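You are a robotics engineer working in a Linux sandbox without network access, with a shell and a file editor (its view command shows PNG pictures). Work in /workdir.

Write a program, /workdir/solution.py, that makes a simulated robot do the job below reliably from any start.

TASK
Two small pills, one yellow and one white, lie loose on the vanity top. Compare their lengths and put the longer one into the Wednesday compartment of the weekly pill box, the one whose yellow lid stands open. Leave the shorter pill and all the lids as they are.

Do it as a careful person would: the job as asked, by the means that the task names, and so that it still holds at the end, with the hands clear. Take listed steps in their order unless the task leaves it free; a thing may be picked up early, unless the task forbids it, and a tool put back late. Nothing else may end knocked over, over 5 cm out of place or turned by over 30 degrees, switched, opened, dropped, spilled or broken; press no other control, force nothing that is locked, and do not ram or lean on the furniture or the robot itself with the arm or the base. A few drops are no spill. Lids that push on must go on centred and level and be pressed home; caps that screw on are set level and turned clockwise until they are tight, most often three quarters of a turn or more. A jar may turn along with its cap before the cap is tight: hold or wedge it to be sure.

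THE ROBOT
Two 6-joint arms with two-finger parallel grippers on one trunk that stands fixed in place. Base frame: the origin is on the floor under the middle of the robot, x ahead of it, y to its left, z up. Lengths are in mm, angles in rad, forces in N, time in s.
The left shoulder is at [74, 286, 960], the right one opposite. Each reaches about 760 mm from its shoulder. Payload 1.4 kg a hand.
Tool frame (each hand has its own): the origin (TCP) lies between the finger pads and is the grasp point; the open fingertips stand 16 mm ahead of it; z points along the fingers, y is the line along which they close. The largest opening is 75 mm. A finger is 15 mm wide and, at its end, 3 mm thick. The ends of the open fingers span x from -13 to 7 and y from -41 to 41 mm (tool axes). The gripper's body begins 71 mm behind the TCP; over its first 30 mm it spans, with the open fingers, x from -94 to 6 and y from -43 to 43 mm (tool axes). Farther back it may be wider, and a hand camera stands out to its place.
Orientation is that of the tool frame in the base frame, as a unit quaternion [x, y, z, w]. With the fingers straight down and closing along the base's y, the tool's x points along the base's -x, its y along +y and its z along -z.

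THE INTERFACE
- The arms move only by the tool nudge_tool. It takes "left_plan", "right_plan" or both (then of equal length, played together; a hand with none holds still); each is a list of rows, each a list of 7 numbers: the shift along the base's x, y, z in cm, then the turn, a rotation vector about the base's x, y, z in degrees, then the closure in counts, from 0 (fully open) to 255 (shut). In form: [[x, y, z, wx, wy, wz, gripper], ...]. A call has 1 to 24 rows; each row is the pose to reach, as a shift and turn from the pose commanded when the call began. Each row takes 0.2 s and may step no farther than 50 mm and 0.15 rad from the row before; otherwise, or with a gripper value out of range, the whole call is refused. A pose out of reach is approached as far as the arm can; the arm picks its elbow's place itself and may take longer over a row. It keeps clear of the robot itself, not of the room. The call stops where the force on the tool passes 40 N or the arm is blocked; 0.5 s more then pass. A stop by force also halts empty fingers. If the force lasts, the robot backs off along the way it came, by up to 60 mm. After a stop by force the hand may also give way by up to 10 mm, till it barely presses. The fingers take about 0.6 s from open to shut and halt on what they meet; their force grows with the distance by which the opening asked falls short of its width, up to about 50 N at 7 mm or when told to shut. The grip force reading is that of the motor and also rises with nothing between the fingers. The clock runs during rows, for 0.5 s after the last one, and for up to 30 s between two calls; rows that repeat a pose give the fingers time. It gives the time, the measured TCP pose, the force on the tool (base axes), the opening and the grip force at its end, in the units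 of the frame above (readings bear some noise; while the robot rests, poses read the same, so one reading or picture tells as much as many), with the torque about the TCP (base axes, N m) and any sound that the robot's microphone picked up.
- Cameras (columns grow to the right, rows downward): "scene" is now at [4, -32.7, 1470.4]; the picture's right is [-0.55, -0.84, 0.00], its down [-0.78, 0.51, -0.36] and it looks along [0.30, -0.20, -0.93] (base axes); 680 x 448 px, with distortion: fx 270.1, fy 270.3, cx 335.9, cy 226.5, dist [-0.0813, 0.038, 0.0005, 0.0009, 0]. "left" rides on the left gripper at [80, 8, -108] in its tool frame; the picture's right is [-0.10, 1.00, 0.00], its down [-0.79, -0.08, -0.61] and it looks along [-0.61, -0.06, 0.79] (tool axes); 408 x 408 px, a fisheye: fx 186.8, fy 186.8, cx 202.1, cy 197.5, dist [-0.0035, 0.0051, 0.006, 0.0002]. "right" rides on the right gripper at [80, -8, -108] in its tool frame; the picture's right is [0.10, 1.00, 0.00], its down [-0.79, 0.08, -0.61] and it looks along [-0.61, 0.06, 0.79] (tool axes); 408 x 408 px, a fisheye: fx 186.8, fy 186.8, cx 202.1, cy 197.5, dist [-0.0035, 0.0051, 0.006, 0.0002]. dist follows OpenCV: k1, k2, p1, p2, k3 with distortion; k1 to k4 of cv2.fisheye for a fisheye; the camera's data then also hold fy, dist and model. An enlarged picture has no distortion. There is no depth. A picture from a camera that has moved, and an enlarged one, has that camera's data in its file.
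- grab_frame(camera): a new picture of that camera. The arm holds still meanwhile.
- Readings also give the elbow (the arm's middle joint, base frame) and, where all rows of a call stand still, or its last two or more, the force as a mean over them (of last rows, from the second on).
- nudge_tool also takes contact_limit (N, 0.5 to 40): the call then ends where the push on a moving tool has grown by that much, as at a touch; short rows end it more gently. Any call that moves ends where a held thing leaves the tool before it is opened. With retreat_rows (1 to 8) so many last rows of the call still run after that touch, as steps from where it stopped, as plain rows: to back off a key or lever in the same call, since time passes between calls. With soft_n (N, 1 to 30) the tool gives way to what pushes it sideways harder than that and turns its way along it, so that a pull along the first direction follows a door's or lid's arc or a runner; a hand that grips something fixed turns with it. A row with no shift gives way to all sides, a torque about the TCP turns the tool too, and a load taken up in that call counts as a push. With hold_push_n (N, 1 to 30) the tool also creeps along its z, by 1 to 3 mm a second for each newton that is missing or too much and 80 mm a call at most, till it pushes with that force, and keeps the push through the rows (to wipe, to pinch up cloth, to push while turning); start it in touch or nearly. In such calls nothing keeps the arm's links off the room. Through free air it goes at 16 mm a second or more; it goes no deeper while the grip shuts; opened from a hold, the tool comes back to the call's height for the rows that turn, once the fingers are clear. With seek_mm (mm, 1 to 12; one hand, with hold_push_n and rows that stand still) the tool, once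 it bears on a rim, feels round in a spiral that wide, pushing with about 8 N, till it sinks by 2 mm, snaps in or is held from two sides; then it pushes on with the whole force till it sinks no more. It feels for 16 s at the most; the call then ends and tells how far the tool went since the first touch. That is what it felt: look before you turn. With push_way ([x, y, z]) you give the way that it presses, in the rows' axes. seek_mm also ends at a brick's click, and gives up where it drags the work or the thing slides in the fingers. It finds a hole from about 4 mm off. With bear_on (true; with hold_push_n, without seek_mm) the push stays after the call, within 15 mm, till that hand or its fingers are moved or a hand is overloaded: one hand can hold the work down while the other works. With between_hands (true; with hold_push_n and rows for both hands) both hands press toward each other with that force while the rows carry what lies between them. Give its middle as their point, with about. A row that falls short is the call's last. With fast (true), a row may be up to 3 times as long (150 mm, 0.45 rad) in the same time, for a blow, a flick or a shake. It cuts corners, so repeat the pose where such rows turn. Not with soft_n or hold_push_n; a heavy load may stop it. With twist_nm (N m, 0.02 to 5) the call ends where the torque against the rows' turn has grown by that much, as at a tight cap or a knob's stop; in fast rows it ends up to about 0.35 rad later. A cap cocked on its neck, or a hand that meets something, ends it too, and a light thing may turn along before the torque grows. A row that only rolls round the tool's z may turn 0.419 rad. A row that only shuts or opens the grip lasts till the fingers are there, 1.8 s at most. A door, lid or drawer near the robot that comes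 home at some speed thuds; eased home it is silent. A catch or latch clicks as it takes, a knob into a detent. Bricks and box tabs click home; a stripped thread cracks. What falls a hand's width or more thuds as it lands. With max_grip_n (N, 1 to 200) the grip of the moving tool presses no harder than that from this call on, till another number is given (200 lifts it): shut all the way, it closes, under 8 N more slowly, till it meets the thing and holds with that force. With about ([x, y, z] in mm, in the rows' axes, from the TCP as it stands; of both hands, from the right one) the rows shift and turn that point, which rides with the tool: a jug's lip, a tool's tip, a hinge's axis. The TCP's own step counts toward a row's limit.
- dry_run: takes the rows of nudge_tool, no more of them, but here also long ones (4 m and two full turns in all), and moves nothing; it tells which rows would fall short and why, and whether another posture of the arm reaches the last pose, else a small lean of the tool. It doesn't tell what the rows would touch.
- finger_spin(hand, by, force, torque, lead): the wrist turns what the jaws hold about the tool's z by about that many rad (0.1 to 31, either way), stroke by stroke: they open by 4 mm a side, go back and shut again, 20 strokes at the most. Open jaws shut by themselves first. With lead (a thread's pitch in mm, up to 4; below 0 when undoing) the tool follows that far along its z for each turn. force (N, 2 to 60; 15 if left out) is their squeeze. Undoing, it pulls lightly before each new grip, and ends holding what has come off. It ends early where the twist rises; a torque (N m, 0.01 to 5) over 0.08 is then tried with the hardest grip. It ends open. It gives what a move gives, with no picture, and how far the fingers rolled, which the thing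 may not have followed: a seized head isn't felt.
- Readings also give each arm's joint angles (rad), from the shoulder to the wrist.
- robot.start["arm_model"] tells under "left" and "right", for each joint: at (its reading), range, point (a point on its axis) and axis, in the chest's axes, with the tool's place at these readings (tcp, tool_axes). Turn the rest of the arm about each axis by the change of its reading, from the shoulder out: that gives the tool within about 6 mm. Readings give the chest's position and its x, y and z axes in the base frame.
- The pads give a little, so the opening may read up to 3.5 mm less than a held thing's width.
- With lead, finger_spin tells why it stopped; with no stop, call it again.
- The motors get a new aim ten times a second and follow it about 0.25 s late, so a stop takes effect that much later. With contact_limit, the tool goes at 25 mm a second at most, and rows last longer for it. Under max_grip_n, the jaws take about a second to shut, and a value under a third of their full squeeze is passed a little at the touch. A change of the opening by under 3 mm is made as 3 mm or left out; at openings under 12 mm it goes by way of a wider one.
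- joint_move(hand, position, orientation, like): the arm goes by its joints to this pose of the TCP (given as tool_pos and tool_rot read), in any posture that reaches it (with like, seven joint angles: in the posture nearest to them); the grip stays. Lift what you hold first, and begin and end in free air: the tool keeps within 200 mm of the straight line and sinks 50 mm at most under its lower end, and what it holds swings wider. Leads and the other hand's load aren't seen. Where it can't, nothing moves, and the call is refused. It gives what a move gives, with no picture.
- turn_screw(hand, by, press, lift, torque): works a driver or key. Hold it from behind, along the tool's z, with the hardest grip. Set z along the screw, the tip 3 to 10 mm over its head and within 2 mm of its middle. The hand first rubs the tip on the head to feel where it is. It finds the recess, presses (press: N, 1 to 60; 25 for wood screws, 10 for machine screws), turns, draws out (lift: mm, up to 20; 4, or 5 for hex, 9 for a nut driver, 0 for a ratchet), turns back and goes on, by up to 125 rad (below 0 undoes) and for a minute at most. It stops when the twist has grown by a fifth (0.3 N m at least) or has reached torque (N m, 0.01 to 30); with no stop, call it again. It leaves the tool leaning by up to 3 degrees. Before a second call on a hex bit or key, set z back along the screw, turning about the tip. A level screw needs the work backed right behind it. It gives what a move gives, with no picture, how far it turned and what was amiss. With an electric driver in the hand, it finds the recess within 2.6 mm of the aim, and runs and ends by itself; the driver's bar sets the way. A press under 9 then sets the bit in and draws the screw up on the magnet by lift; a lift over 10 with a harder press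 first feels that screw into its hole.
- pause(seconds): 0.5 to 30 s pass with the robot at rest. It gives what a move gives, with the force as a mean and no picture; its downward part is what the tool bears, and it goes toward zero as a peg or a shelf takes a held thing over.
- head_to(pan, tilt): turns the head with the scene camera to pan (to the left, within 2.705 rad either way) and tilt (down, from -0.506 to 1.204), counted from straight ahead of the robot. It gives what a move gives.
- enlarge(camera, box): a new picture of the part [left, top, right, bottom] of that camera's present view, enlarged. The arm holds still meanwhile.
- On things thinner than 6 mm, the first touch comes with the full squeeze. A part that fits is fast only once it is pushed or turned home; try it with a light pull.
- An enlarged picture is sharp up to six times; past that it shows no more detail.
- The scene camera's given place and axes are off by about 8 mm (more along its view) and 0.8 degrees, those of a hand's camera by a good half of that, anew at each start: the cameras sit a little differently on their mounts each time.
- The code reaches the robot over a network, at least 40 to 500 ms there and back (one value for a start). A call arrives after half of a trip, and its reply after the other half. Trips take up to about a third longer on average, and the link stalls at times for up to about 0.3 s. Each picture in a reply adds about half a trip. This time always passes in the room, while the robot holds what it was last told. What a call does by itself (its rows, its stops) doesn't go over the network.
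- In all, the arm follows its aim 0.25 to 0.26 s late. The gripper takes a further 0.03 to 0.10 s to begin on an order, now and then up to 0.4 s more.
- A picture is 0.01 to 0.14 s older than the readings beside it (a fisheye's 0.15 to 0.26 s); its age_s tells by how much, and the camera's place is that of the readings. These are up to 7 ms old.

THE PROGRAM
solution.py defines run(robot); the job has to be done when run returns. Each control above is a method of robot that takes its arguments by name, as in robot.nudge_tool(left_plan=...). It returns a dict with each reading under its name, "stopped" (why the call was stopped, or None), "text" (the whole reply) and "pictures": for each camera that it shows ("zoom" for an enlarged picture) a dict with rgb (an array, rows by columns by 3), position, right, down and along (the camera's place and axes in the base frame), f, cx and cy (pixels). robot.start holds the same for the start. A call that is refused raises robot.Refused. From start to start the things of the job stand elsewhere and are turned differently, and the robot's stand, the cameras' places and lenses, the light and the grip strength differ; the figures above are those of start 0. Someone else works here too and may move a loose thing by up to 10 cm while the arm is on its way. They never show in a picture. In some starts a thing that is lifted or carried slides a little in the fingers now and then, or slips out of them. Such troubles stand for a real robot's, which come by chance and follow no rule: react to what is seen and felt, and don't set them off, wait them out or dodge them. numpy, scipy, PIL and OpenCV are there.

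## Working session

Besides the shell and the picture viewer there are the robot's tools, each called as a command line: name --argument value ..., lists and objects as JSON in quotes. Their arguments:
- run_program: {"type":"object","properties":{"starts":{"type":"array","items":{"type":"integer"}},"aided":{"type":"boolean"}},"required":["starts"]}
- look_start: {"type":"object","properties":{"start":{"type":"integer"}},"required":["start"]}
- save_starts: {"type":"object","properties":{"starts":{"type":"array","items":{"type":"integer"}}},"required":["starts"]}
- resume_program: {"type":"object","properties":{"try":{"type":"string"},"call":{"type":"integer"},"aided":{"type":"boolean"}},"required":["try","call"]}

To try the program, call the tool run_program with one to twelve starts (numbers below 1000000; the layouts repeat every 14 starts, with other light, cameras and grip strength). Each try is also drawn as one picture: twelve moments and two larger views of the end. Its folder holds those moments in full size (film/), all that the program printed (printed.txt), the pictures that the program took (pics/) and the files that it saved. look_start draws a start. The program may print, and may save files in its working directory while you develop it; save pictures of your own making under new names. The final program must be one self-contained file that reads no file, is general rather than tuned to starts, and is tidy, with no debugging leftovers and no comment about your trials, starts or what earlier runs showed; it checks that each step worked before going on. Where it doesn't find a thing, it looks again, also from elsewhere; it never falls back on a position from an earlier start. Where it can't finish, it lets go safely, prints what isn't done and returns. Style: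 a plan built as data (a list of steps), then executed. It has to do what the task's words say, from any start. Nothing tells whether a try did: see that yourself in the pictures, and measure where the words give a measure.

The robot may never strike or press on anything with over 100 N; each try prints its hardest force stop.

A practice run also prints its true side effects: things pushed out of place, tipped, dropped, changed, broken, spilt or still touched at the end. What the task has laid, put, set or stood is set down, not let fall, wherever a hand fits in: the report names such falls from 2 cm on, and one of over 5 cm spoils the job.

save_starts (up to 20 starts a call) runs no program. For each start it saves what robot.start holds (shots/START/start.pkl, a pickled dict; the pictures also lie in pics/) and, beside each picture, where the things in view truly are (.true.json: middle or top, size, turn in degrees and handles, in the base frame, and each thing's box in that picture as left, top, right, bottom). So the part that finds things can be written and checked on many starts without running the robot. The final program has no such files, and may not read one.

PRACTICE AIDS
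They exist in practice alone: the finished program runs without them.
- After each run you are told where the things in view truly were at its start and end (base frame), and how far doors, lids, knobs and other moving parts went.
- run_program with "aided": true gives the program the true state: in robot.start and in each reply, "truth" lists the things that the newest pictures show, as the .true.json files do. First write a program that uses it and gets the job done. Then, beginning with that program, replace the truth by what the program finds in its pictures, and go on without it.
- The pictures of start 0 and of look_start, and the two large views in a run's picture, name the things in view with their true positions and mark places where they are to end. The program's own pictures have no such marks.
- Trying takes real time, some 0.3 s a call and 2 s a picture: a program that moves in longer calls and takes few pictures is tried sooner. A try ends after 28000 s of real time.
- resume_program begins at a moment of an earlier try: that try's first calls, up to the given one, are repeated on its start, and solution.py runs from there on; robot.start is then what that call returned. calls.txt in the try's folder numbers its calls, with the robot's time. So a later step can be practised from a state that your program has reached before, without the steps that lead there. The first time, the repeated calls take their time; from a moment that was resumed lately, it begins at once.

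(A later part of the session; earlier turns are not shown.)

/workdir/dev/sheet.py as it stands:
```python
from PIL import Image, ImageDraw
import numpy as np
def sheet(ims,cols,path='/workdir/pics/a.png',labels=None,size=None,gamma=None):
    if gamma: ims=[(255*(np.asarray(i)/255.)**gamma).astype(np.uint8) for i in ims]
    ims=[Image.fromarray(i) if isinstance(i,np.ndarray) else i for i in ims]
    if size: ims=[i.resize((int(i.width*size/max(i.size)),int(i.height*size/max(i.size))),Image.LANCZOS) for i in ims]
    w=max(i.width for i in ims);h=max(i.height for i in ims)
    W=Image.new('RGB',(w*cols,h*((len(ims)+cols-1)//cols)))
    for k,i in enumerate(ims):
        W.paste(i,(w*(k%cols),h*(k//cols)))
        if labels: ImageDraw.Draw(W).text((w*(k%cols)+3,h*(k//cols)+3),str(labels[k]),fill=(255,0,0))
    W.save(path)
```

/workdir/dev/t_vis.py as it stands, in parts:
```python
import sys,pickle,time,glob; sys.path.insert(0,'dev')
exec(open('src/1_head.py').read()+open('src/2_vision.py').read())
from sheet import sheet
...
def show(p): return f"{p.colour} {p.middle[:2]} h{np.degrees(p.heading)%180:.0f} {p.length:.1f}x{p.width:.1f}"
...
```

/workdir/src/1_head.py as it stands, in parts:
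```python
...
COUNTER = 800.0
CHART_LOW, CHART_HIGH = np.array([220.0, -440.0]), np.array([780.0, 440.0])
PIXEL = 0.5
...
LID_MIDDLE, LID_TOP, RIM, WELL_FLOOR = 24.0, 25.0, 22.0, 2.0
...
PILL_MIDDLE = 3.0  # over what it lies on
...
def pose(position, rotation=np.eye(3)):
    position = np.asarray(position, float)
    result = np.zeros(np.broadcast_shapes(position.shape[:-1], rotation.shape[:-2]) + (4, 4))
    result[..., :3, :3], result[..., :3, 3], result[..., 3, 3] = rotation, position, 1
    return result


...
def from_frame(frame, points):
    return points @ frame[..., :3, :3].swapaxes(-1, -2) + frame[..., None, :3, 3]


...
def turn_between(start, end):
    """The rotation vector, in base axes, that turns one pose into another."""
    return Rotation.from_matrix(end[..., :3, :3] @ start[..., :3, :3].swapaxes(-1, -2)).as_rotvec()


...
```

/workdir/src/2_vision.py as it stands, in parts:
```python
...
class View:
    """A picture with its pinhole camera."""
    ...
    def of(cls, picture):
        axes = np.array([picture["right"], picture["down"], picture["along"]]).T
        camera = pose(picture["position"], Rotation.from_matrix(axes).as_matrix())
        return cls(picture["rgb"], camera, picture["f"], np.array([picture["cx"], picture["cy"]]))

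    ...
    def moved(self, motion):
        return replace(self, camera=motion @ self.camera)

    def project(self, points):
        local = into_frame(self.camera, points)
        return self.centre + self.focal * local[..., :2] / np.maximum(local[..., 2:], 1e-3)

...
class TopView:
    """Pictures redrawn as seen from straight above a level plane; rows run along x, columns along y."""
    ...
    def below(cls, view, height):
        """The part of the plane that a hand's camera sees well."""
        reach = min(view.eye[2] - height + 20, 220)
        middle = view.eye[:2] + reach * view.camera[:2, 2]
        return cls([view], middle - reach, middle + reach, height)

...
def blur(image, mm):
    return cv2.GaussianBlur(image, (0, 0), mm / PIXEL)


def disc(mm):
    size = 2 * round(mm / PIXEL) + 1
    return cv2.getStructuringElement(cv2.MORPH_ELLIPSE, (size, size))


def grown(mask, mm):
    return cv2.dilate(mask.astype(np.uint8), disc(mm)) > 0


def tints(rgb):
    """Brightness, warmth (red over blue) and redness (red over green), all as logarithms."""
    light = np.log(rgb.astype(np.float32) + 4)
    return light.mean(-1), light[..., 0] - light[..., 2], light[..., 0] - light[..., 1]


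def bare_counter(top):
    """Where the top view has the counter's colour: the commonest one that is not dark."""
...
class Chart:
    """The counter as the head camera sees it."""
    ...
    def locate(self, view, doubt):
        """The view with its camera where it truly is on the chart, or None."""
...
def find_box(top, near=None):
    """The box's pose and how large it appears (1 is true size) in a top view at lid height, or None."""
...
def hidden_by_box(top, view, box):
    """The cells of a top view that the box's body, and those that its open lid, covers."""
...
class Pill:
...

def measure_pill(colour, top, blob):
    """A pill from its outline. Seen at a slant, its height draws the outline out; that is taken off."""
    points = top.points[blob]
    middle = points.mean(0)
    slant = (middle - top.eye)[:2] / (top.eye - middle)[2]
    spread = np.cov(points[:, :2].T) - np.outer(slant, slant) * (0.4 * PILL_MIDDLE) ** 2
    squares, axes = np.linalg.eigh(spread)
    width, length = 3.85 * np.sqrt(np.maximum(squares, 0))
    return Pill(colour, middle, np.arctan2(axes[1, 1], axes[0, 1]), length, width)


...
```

View /workdir/pics/a.png

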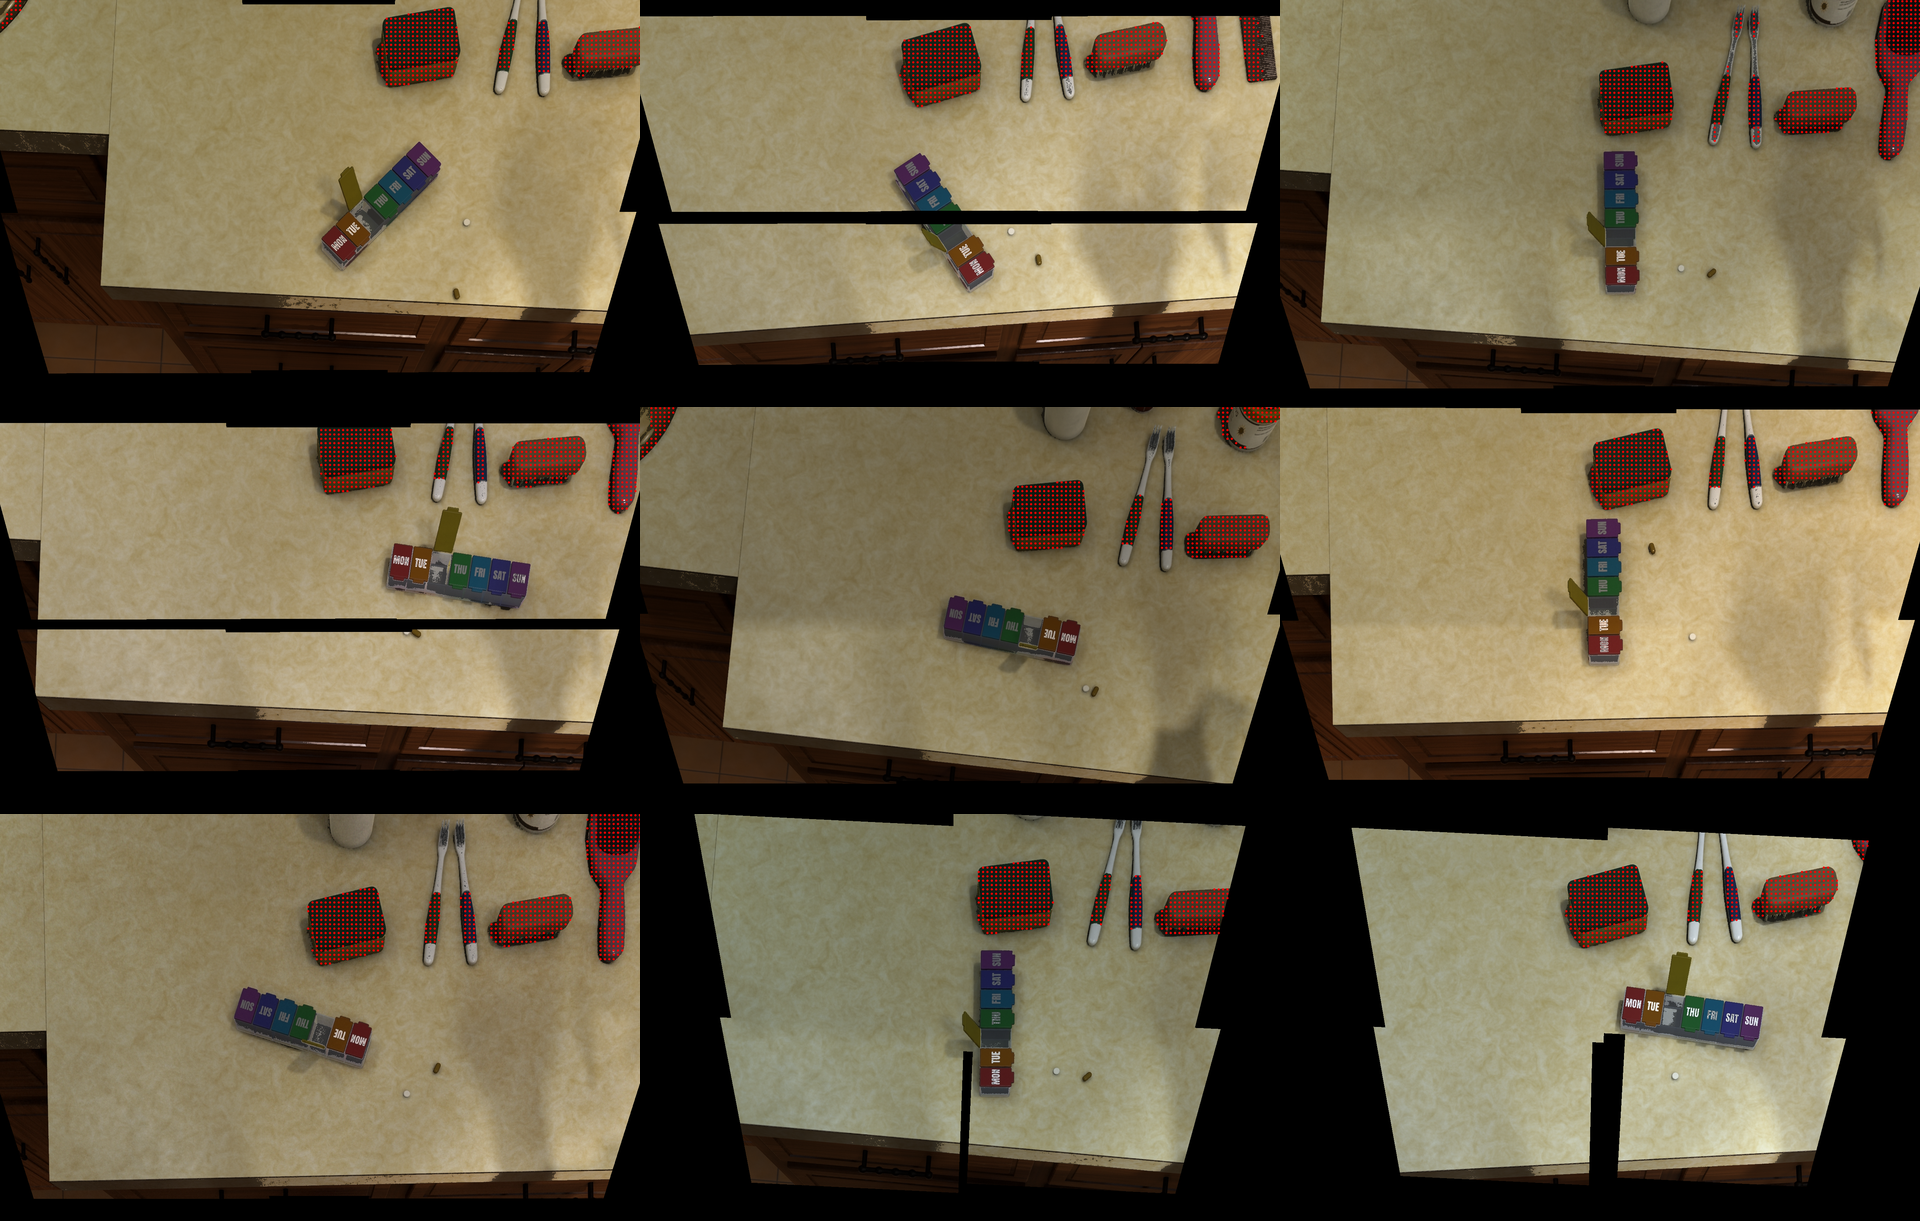

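```bash
cd /workdir; python - <<'E'
s=open('src/2_vision.py').read()
a=s.index("def measure_pill"); 
s=s[:a]+'''def measure_pill(colour, top, points):
    """A pill from the points within its outline, which its height draws out when seen at a slant."""
    middle = points.mean(0)
    slant = (middle - top.eye)[:2] / (top.eye - middle)[2]
    spread = np.cov(points[:, :2].T) - np.outer(slant, slant) * (PILL_MIDDLE / 2) ** 2
    squares, axes = np.linalg.eigh(spread)
    width, length = 3.85 * np.sqrt(np.maximum(squares, 0)) + PIXEL
    return Pill(colour, middle, np.arctan2(axes[1, 1], axes[0, 1]), length, width)


def against_counter(top):
    """The tints of every cell less those of the bare counter around it."""
    counter = bare_counter(top)[..., None]
    size = top.seen.shape[::-1]
    small = cv2.resize(np.dstack([top.rgb * counter, counter]).astype(np.float32), None, fx=0.125, fy=0.125,
                       interpolation=cv2.INTER_AREA)
    mean = cv2.resize(cv2.GaussianBlur(small, (0, 0), 4), size)
    filled = np.where(counter, top.rgb, mean[..., :3] / (mean[..., 3:] + 1e-6))
    around = cv2.medianBlur(filled.astype(np.uint8), 2 * round(12 / PIXEL) + 1)
    return [blur(here - there, 0.3) for here, there in zip(tints(top.rgb), tints(around))]


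def cleaned(mask, mm):
    return cv2.morphologyEx(mask.astype(np.uint8), cv2.MORPH_OPEN, disc(mm))


def find_pills(top, view, box):
    """Small yellow or white things that lie by themselves on the counter, the clearest first."""
    bright, warm, red = against_counter(top)
    boxed = np.logical_or(*hidden_by_box(top, view, box))
    free = top.seen & ~boxed
    masks = {"yellow": cleaned(free & (warm > 0.4) & (bright > -0.7) & (red > 0) & (red < 0.45), 1),
             "white": cleaned(free & (warm < -0.15) & (bright - 0.5 * warm > 0.15) & (abs(red) < 0.15), 1)}
    plain = free & (abs(warm) < 0.15) & (abs(red) < 0.06)
    coloured = free & ((abs(warm) > 0.5) | (abs(red) > 0.15))
    found = []
    for (colour, mask), other in zip(masks.items(), reversed(masks.values())):
        excused = grown(boxed, 2) | grown(other, 1.5)
        _, labels, stats, _ = cv2.connectedComponentsWithStats(mask)
        for label, (left, upper, wide, high, area) in enumerate(stats):
            if not 20 < area * PIXEL ** 2 < 260:
                continue
            near = np.s_[max(upper - 20, 0):upper + high + 20, max(left - 20, 0):left + wide + 20]
            blob = labels[near] == label
            ring = grown(blob, 7) & ~grown(blob, 2) & ~excused[near]
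            pill = measure_pill(colour, top, top.points[near][blob])
            alone = ring.any() and plain[near][ring].mean() > 0.3 and coloured[near][ring].mean() < 0.08
            if alone and top.seen[near][grown(blob, 1.5)].all() and 4 < pill.width < 14 and pill.length < 28:
                found.append((abs(warm[near][blob].mean()) * plain[near][ring].mean(), pill))
    return [pill for _, pill in sorted(found, key=lambda entry: -entry[0])]


def find_clutter(top, view, box):
    """Points over whatever else stands on the counter; the wider a thing, the taller it is taken to be."""
    bright, warm, _ = against_counter(top)
    things = top.seen & (~bare_counter(top) | ((warm < -0.15) & (bright > -0.1)))
    things = cleaned(things & ~grown(np.logical_or(*hidden_by_box(top, view, box)), 5), 2)
    _, labels, stats, _ = cv2.connectedComponentsWithStats(things)
    beyond_edge = grown(~top.seen, 3) & (top.points[..., 0] < top.points[..., 0].mean())
    beyond_edge[0] = True
    keep = stats[:, cv2.CC_STAT_AREA] * PIXEL ** 2 > 260
    keep[labels[beyond_edge]] = keep[0] = False
    inset = cv2.distanceTransform(keep[labels].astype(np.uint8), cv2.DIST_L2, 3)[::12, ::12] * PIXEL
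    points = top.points[::12, ::12][inset > 0]
    points[:, 2] += np.minimum(15 + 3 * inset[inset > 0], 60)
    return points


'''
open('src/2_vision.py','w').write(s)
E
sed -i "/print('    hue'/d" dev/t_vis.py; python dev/t_vis.py
cat > /tmp/b.py <<'E'
import sys; sys.path.insert(0,'dev')
from t_vis import *
for run in ('009_start2','010_start8'):
    log=pickle.load(open(f'runs/{run}/log.pkl','rb'))
    views=[View.of(r['pictures']['zoom']) for t,r in log if t=='tile']
    box,scale=find_box(TopView(views,CHART_LOW,CHART_HIGH,COUNTER+LID_MIDDLE))
    views=[v.moved(pose((v.eye-box[:3,3]-[0,0,LID_MIDDLE])*(1/scale-1))) for v in views]
    box,scale=find_box(TopView(views,CHART_LOW,CHART_HIGH,COUNTER+LID_MIDDLE),box); print(box[:2,3],scale)
    ch=Chart(views); print([show(p) for p in find_pills(TopView(views,CHART_LOW,CHART_HIGH,803),views[0],box)])
    n=0
    for i,(t,r) in enumerate(log):
        if 'right_tool_pos' in r: T=pose(r['right_tool_pos'],Rotation.from_quat(r['right_tool_rot']).as_matrix())
        if t=='view' and (i<24 or i%10==1):
            v=View.of(r['pictures']['zoom']); t0=time.time(); w=ch.locate(v,45); t1=time.time()
            if w is None: print(i,None); continue
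            M=w.camera@np.linalg.inv(v.camera); tip=T@pose([1,0,16]); tr=M@tip
            b=find_box(TopView.below(w,824),box)
            ps=find_pills(TopView.below(w,803),w,box)
            print(i,tip[:3,3],(tr-tip)[:3,3],np.degrees(turn_between(tip,tr)),round(t1-t0,1),b and (b[0][:2,3],round(b[1],4)),[show(p) for p in ps])
E
python /tmp/b.py
```

```text
013_start14 [469.28 -63.16] -45.3 1.0163 ['yellow [ 375.72 -188.29] h12 15.4x7.0', 'white [ 474.07 -202.22] h63 8.4x7.7', 'white [ 657.78 -310.15] h25 13.0x12.3', 'white [ 660.91 -248.96] h135 13.7x12.4'] 523 [1.71 1.14 1.96 0.63]
013_start15 [443.36   6.33] 33.4 1.0039 ['yellow [ 422.22 -108.89] h12 15.2x7.0', 'white [461.48 -70.88] h76 8.2x7.8'] 650 [1.54 1.35 2.23 0.64]
013_start16 [440.4  -27.67] 0.9 0.9809 ['yellow [ 771.01 -308.34] h51 6.8x4.7', 'yellow [ 404.09 -153.88] h132 14.5x7.7', 'white [ 410.84 -112.07] h49 8.2x7.7'] 812 [1.54 1.2  2.06 0.57]
013_start17 [ 543.1  -160.64] -98.7 1.0192 ['white [ 659.41 -162.75] h101 13.3x11.9', 'white [ 656.48 -223.74] h6 14.8x12.7'] 594 [1.4  1.1  1.93 0.55]
013_start18 [458.35 -94.88] 78.0 0.9849 ['yellow [ 746.95 -386.89] h46 6.9x5.0', 'yellow [ 388.76 -186.09] h155 13.9x7.5', 'white [ 392.7  -173.64] h76 8.4x7.6', 'white [ 733.11 -270.7 ] h176 14.1x7.5'] 628 [1.53 1.06 2.01 0.65]
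013_start19 [491.13  -4.79] 1.0 0.996 ['yellow [586.   -72.19] h19 14.9x6.5', 'white [ 463.9  -127.79] h59 8.4x7.6'] 655 [1.76 1.27 1.88 0.58]
013_start20 [469.63  -2.09] 72.6 0.9957 ['yellow [ 430.41 -161.36] h157 14.4x7.8', 'white [ 394.93 -119.76] h59 8.6x7.8'] 818 [1.39 1.18 2.01 0.63]
009_start2 [457.68 -48.31] -0.4 1.0023 ['yellow [ 418.71 -175.43] h131 14.3x7.9', 'white [ 426.2  -133.15] h82 8.2x7.7', 'white [ 608.31 -183.92] h131 13.7x12.3'] 499 [1.11 1.2  1.45 0.55]
010_start8 [495.27 -97.42] -98.5 1.022 ['white [ 612.82 -190.07] h27 13.2x12.0', 'white [ 610.54 -129.04] h152 13.8x12.5', 'white [ 419.5  -103.97] h34 8.2x7.8'] 534 [1.1  1.32 1.45 0.54]
[457.64 -48.3 ] 1.0001531400300259
['yellow [ 418.8  -175.13] h131 14.2x7.8', 'white [ 426.31 -132.92] h71 8.1x7.7', 'white [ 608.02 -183.62] h134 13.5x12.3']
12 [ 444.9  -189.01  910.71] [ 16.65 -19.32  -1.86] [-2.97  0.46  6.39] 0.9 (array([458.34, -48.8 ]), np.float64(0.9913)) ['yellow [ 418.5  -174.65] h130 14.4x7.9', 'white [ 608.12 -181.23] h83 13.0x10.4', 'white [ 425.66 -132.38] h25 6.9x5.7']
19 [ 447.12 -187.62  861.79] [ 16.82 -19.67  -1.1 ] [-2.88  0.59  6.47] 0.7 (array([458.04, -49.13]), np.float64(0.9995)) ['yellow [ 418.24 -174.35] h128 13.6x8.2', 'white [ 602.53 -241.54] h75 13.4x10.8', 'white [ 426.3  -132.03] h168 8.0x5.1']
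21 [ 443.87 -188.28  831.36] [ 17.08 -20.32  -1.05] [-2.72  0.67  6.46] 0.5 None ['yellow [ 418.41 -174.57] h127 14.9x8.0', 'white [ 426.27 -132.21] h172 8.2x4.9']
23 [ 443.87 -188.28  831.36] [ 17.11 -20.3   -1.05] [-2.73  0.69  6.45] 0.6 None ['yellow [ 418.3  -174.24] h130 14.3x8.1', 'white [ 426.27 -132.21] h172 8.1x5.3']
31 [ 443.97 -188.3   828.75] [ 17.16 -19.99  -1.27] [-2.68  0.69  6.52] 0.5 None ['yellow [ 418.49 -174.31] h130 14.2x8.2', 'white [ 426.27 -132.15] h172 8.1x5.5']
41 [ 439.02 -189.56  821.23] [ 17.13 -20.36  -1.96] [-2.59  0.78  6.51] 0.5 None ['yellow [ 418.56 -174.5 ] h130 14.7x8.2', 'white [ 605.6  -241.01] h35 15.7x12.0', 'white [ 426.33 -132.1 ] h168 8.0x4.7']
51 [ 438.22 -186.36  821.03] [ 16.68 -18.84  -1.55] [-2.61  0.77  6.74] 0.5 None ['yellow [ 417.89 -174.49] h128 14.5x7.3', 'white [ 605.72 -241.33] h18 15.1x13.1', 'white [ 426.28 -132.16] h169 8.1x4.8']
61 [ 442.17 -186.68  816.36] [ 17.18 -18.32  -0.78] [-2.69  0.65  6.7 ] 0.5 None ['yellow [ 418.4  -174.26] h131 14.2x8.1', 'white [ 603.12 -241.57] h86 13.0x6.9', 'white [ 426.25 -132.23] h170 7.9x5.3']
71 [ 442.1  -186.68  803.86] [ 16.76 -18.93  -1.08] [-2.72  0.7   6.72] 0.4 None ['yellow [ 418.59 -174.42] h129 14.7x8.6']
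81 [ 443.55 -186.33  800.87] [ 16.79 -18.65  -0.13] [-2.69  0.63  6.75] 0.4 None ['yellow [ 418.54 -174.34] h129 14.5x8.6']
91 [ 443.55 -186.43  801.77] [ 16.83 -18.6   -1.24] [-2.72  0.66  6.75] 0.4 None ['yellow [ 418.54 -174.39] h129 14.5x8.7']
101 [ 437.04 -188.72  823.73] [ 16.65 -18.97  -1.76] [-2.65  0.78  6.66] 0.5 None ['yellow [ 418.1  -174.52] h129 14.8x7.6', 'white [ 607.74 -241.28] h7 19.8x13.6', 'white [ 426.27 -132.26] h174 8.0x5.3']
[495.28 -97.43] 1.0001988168033298
['white [ 421.34 -103.93] h58 8.2x7.5']
13 [512.12 -79.25 901.23] [ 12.09 -10.08 -10.5 ] [-2.48  0.69 -0.42] 0.9 (array([495.47, -97.51]), np.float64(0.9975)) []
14 [512.12 -79.25 901.23] [13.39 -9.33 -8.61] [-2.41  0.28 -0.47] 0.7 (array([496.12, -97.08]), np.float64(0.9864)) []
```

```bash
cd /workdir; python - <<'E'
s=open('src/2_vision.py').read()
s=s.replace("""    coloured = free & ((abs(warm) > 0.5) | (abs(red) > 0.15))
""","""    green_or_blue = free & ((warm < -0.6) | (red < -0.15))
""")
s=s.replace("""            near = np.s_[max(upper - 20, 0):upper + high + 20, max(left - 20, 0):left + wide + 20]""","""            near = np.s_[max(upper - 26, 0):upper + high + 26, max(left - 26, 0):left + wide + 26]""")
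s=s.replace("ring = grown(blob, 7) &","ring = grown(blob, 13) &")
s=s.replace("coloured[near][ring].mean() < 0.08","green_or_blue[near][ring].mean() < 0.015")
s+='''def find_fingertips(view, expected):
    """The topmost points of the two dark fingers, near the pixels where they are expected; or None."""
    grey = cv2.GaussianBlur(view.rgb.max(-1).astype(np.float32), (0, 0), 0.7)
    tips = []
    for (column, row), (other, _) in zip(expected, expected[::-1]):
        reach = int(view.focal * 0.085)
        side = int(min(reach, abs(other - column) / 2 + reach / 2))
        left, upper = max(int(column) - side, 0), int(row) - reach
        window = grey[upper:upper + 3 * reach, left:int(column) + side]
        dark, light = np.percentile(window[-reach // 2:], 10), np.percentile(window[:reach], 25)
        _, labels = cv2.connectedComponents((window < (dark + light) / 2).astype(np.uint8))
        rooted = np.bincount(labels[-1], minlength=2)[1:].argmax() + 1
        rows, columns = np.nonzero(labels == rooted)
        if light < 1.5 * dark or len(rows) == 0 or rows.min() == 0:
            return None
        cap = rows <= rows.min() + view.focal / 100
        tips.append([left + columns[cap].mean(), upper + rows.min()])
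    return np.array(tips)


'''
open('src/2_vision.py','w').write(s)
E
python dev/t_vis.py | cut -c1-230
cat > /tmp/b.py <<'E'
import sys; sys.path.insert(0,'dev')
from t_vis import *
ims=[]
for run in ('009_start2','010_start8'):
    log=pickle.load(open(f'runs/{run}/log.pkl','rb'))
    for i,(t,r) in enumerate(log):
        if 'right_tool_pos' in r: T=pose(r['right_tool_pos'],Rotation.from_quat(r['right_tool_rot']).as_matrix()); g=r['right_finger_gap']
        if t=='cal':
            v=View.of(r['pictures']['zoom'])
            P=np.array([[7,-g/2-1.5,16],[7,g/2+1.5,16]])
            e=v.project(from_frame(T,P)); u=find_fingertips(v,e)
            im=v.rgb.copy()
            for p in e: cv2.circle(im,tuple(int(x) for x in p),2,(255,0,0),-1)
            if u is not None:
                for p in u: cv2.circle(im,tuple(int(round(x)) for x in p),1,(0,255,0),-1)
                f=least_squares(lambda m:(v.project(from_frame(T,P+m))-u).ravel(),np.zeros(3))
                print(run,i,g,v.focal,f.x,f.fun, (u-e).ravel()/v.focal*143)
            ims.append(im)
sheet(ims,4)
E
python /tmp/b.py
```

```text
013_start14 [469.28 -63.16] -45.3 1.0163 ['yellow [ 375.72 -188.29] h12 15.4x7.0', 'white [ 474.07 -202.22] h63 8.4x7.7', 'white [ 657.78 -310.15] h25 13.0x12.3', 'white [ 660.91 -248.96] h135 13.7x12.4', 'yellow [379.01 269.58] h
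013_start15 [443.36   6.33] 33.4 1.0039 ['yellow [ 422.22 -108.89] h12 15.2x7.0', 'white [461.48 -70.88] h76 8.2x7.8', 'yellow [318.78 315.32] h91 9.0x4.3', 'yellow [ 352.87 -225.78] h131 17.6x13.3'] 650 [1.52 1.04 2.01 0.59]
013_start16 [440.4  -27.67] 0.9 0.9809 ['yellow [ 404.09 -153.88] h132 14.5x7.7', 'yellow [ 771.01 -308.34] h51 6.8x4.7', 'white [ 410.84 -112.07] h49 8.2x7.7', 'yellow [ 613.97 -257.36] h31 15.2x4.1', 'yellow [329.32 350.89] h82 
013_start17 [ 543.1  -160.64] -98.7 1.0192 ['white [ 659.41 -162.75] h101 13.3x11.9', 'white [ 656.48 -223.74] h6 14.8x12.7', 'yellow [375.67 363.89] h72 8.9x4.3'] 594 [1.55 1.07 2.04 0.56]
013_start18 [458.35 -94.88] 78.0 0.9849 ['yellow [ 388.76 -186.09] h155 13.9x7.5', 'yellow [ 746.95 -386.89] h46 6.9x5.0', 'white [ 392.7  -173.64] h76 8.4x7.6', 'yellow [331.1  297.25] h71 17.1x4.0', 'white [ 733.11 -270.7 ] h176
013_start19 [491.13  -4.79] 1.0 0.996 ['yellow [586.   -72.19] h19 14.9x6.5', 'white [ 463.9  -127.79] h59 8.4x7.6', 'yellow [337.67 335.48] h84 21.4x6.9', 'yellow [340.23 267.9 ] h84 15.7x4.4'] 655 [1.53 1.16 1.91 0.54]
013_start20 [469.63  -2.09] 72.6 0.9957 ['yellow [ 430.41 -161.36] h157 14.4x7.8', 'white [ 394.93 -119.76] h59 8.6x7.8', 'yellow [ 615.14 -254.15] h50 18.2x10.3', 'yellow [ 282.   -262.27] h93 22.1x6.4'] 818 [1.51 1.03 2.03 0.57]
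009_start2 [457.68 -48.31] -0.4 1.0023 ['yellow [ 418.71 -175.43] h131 14.3x7.9', 'white [ 608.31 -183.92] h131 13.7x12.3', 'white [ 426.2  -133.15] h82 8.2x7.7'] 499 [1.05 1.22 1.61 0.57]
010_start8 [495.27 -97.42] -98.5 1.022 ['white [ 612.82 -190.07] h27 13.2x12.0', 'white [ 610.54 -129.04] h152 13.8x12.5', 'white [ 419.5  -103.97] h34 8.2x7.8', 'yellow [ 309.22 -258.49] h115 7.6x4.3'] 534 [1.18 1.29 1.62 0.53]
009_start2 11 74.9 486.3 [-0.98  0.24 -2.  ] [-0.  0.  0. -0.] [-0.13  1.92  0.4   1.9 ]
009_start2 14 37.0 486.3 [-0.68  0.38 -1.76] [-0.01  0.17  0.02 -0.18] [0.19 1.49 0.44 1.59]
009_start2 16 14.9 486.3 [ 0.17  0.14 -3.59] [ 0.01 -0.13 -0.01  0.14] [-0.02  1.78  0.35  1.72]
009_start2 17 14.9 1089.1 [ 0.44  0.18 -3.79] [-0.01  0.08  0.01 -0.08] [0.03 1.61 0.44 1.66]
010_start8 11 75.0 486.3 [-0.31  2.11  0.8 ] [-0.44  5.17  0.46 -5.34] [ 2.49 -1.47  1.64  1.58]
010_start8 16 11.8 486.3 [ 4.95 -1.06 -9.23] [-0.02  0.22  0.02 -0.22] [-1.19  0.36 -0.03  0.59]
010_start8 17 11.8 1089.1 [ 5.16 -1.05 -9.3 ] [-0.07  0.89  0.08 -0.89] [-1.15  0.16  0.01  0.49]
```

View /workdir/pics/a.png

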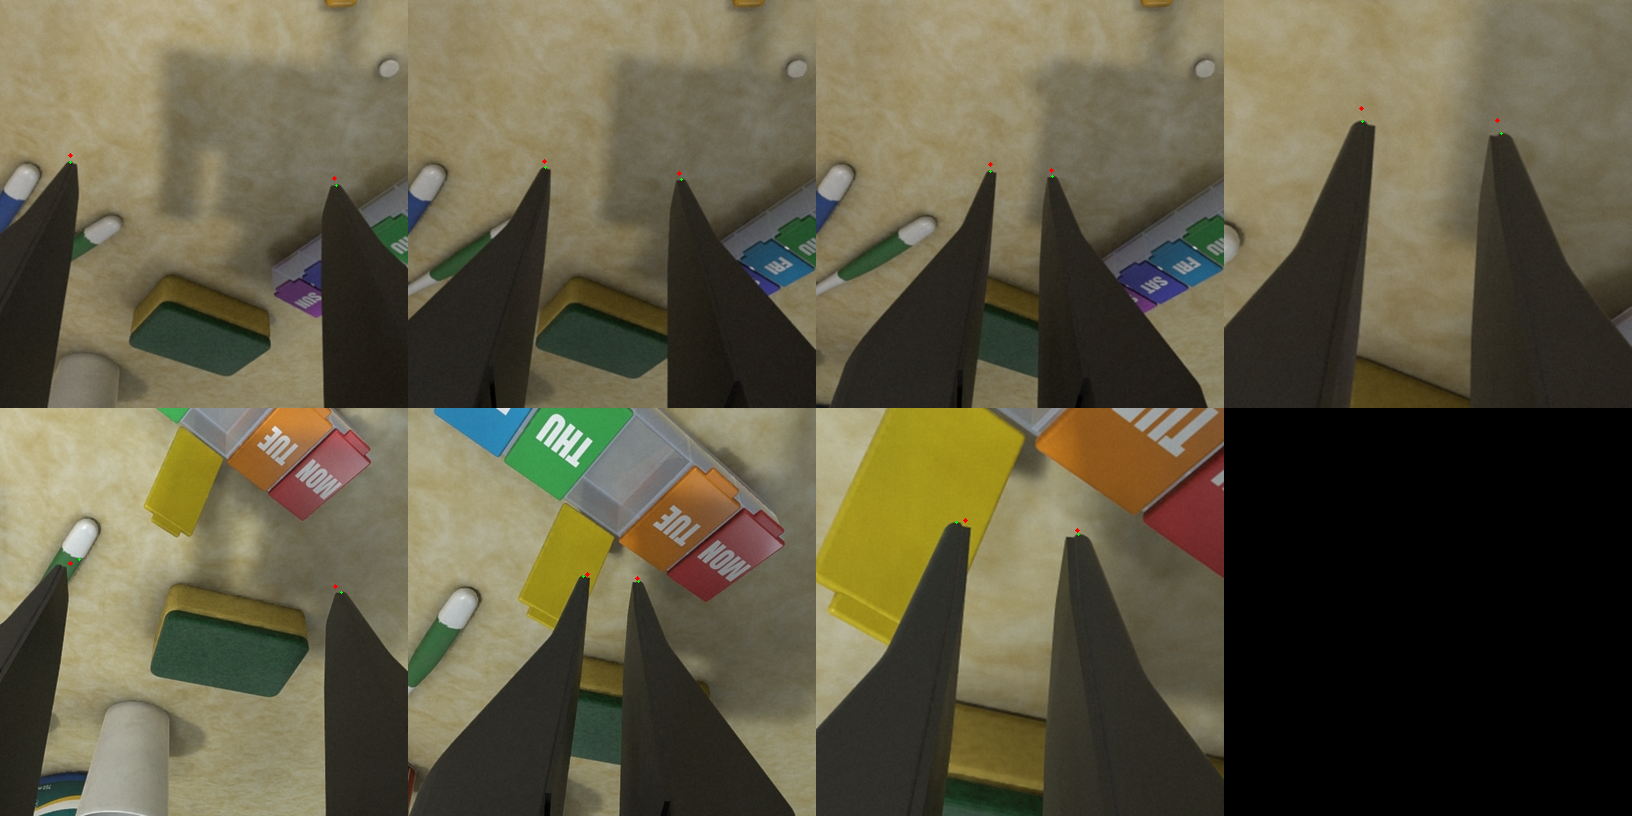

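```bash
cd /workdir; python - <<'E'
s=open('src/2_vision.py').read()
s=s.replace("""    filled = np.where(counter, top.rgb, mean[..., :3] / (mean[..., 3:] + 1e-6))
""","""    mean = mean[..., :3] / (mean[..., 3:] + 1e-6)
    alike = abs(tints(top.rgb)[1] - tints(mean)[1])[..., None] < 0.15
    filled = np.where(counter & alike, top.rgb, mean)
""")
a=s.index("def find_fingertips")
s=s[:a]+'''def find_fingertip(view, expected, side):
    """The topmost point of the dark, grey finger on that side (-1 or 1) of the picture, or None."""
    reach = int(view.focal * 0.085)
    left, upper = max(int(expected[0] + (side / 3 - 1) * reach), 0), int(expected[1]) - reach
    window = cv2.GaussianBlur(view.rgb[upper:upper + 3 * reach, left:left + 2 * reach].astype(np.float32), (0, 0), 0.7)
    value = window.max(-1)
    dark, light = np.percentile(value[-reach // 2:], 10), np.percentile(value[:reach], 25)
    _, labels = cv2.connectedComponents(((value < (dark + light) / 2) & (window.min(-1) > 0.6 * value)).astype(np.uint8))
    rows, columns = np.nonzero(labels == np.bincount(labels[-1], minlength=2)[1:].argmax() + 1)
    if light < 1.4 * dark or len(rows) == 0 or rows.min() == 0:
        return None
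    return np.array([left + columns[rows <= rows.min() + view.focal / 100].mean(), upper + rows.min()])


'''
open('src/2_vision.py','w').write(s)
t=s.replace("                found.append(","                print('   ',colour,pill.middle[:2].round(),round(pill.length,1),round(pill.width,1),np.array([warm[near][blob].mean(),bright[near][blob].mean(),red[near][blob].mean(),plain[near][ring].mean(),plain[near][ring&grown(blob,6)].mean(),area*.25/pill.length/pill.width]))\n                found.append(")
open('/tmp/v.py','w').write(t)
E
sed 's#src/2_vision.py#/tmp/v.py#' dev/t_vis.py | grep -v "print(run" > /tmp/t.py; python /tmp/t.py
```

```text
    yellow [ 376. -188.] 15.4 7.0 [ 0.88 -0.34  0.15  0.95  1.    0.78]
    yellow [379. 270.] 21.3 7.4 [ 0.46 -0.65  0.23  0.37  0.27  0.65]
    white [ 474. -202.] 8.4 7.7 [-0.22  0.2  -0.04  1.    1.    0.86]
    yellow [319. 315.] 9.0 4.3 [ 0.45 -0.54  0.23  0.36  0.27  0.86]
    yellow [ 353. -226.] 17.6 13.3 [ 0.45 -0.52  0.23  0.31  0.21  0.65]
    yellow [ 422. -109.] 15.2 7.0 [ 0.89 -0.37  0.16  1.    1.    0.77]
    white [461. -71.] 8.2 7.8 [-0.2   0.19 -0.04  0.82  0.99  0.83]
    yellow [318. 246.] 26.4 13.5 [ 0.45 -0.65  0.24  0.33  0.24  0.67]
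    yellow [321. 226.] 15.3 6.0 [ 0.44 -0.65  0.22  0.37  0.31  0.68]
    yellow [329. 351.] 17.8 5.5 [ 0.44 -0.63  0.24  0.38  0.31  0.76]
    yellow [ 404. -154.] 14.5 7.7 [ 0.85 -0.36  0.17  1.    1.    0.79]
    yellow [ 610. -270.] 14.3 4.4 [ 0.43 -0.42  0.2   0.37  0.26  0.92]
    yellow [ 614. -257.] 15.3 4.0 [ 0.44 -0.51  0.19  0.48  0.32  1.02]
    yellow [ 771. -308.] 6.8 4.9 [ 0.91 -0.43  0.22  0.92  0.96  1.27]
    white [ 411. -112.] 8.2 7.7 [-0.22  0.21 -0.04  1.    1.    0.81]
    yellow [376. 364.] 8.9 4.3 [ 0.44 -0.67  0.22  0.34  0.23  0.8 ]
    yellow [318. 190.] 16.6 5.6 [ 0.43 -0.68  0.21  0.33  0.19  0.58]
    yellow [331. 297.] 17.1 4.0 [ 0.46 -0.67  0.21  0.36  0.25  0.69]
    yellow [ 389. -186.] 13.9 7.5 [ 0.92 -0.39  0.18  1.    1.    0.78]
    yellow [ 747. -387.] 7.0 5.1 [ 0.98 -0.44  0.22  0.94  0.95  1.25]
    white [ 393. -174.] 8.3 7.6 [-0.24  0.22 -0.05  1.    1.    0.82]
    white [ 733. -271.] 18.0 7.2 [-0.31  0.17 -0.09  0.55  0.47  0.59]
    yellow [338. 335.] 21.4 6.9 [ 0.46 -0.59  0.23  0.38  0.31  0.75]
    yellow [340. 268.] 15.7 4.4 [ 0.45 -0.6   0.22  0.38  0.32  0.71]
    yellow [586. -72.] 14.9 6.5 [ 0.88 -0.38  0.17  1.    0.99  0.77]
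    white [ 464. -128.] 8.4 7.6 [-0.22  0.18 -0.05  1.    1.    0.84]
    yellow [ 282. -262.] 22.1 6.4 [ 0.44 -0.59  0.22  0.35  0.24  0.63]
    yellow [ 430. -161.] 14.3 7.8 [ 0.91 -0.38  0.18  1.    1.    0.78]
    yellow [ 615. -254.] 18.2 10.3 [ 0.46 -0.49  0.2   0.44  0.28  0.74]
    white [ 395. -120.] 8.6 7.8 [-0.22  0.2  -0.04  1.    1.    0.81]
    white [ 749. -175.] 20.1 4.2 [-0.28  0.22 -0.08  0.52  0.47  0.76]
    yellow [ 419. -175.] 14.2 7.9 [ 0.88 -0.37  0.17  1.    1.    0.79]
    white [ 426. -133.] 8.3 7.7 [-0.21  0.21 -0.04  1.    1.    0.83]
    yellow [ 309. -259.] 7.8 4.3 [ 0.43 -0.63  0.2   0.3   0.15  0.73]
    white [ 419. -104.] 8.3 7.8 [-0.19  0.19 -0.04  1.    1.    0.82]
```

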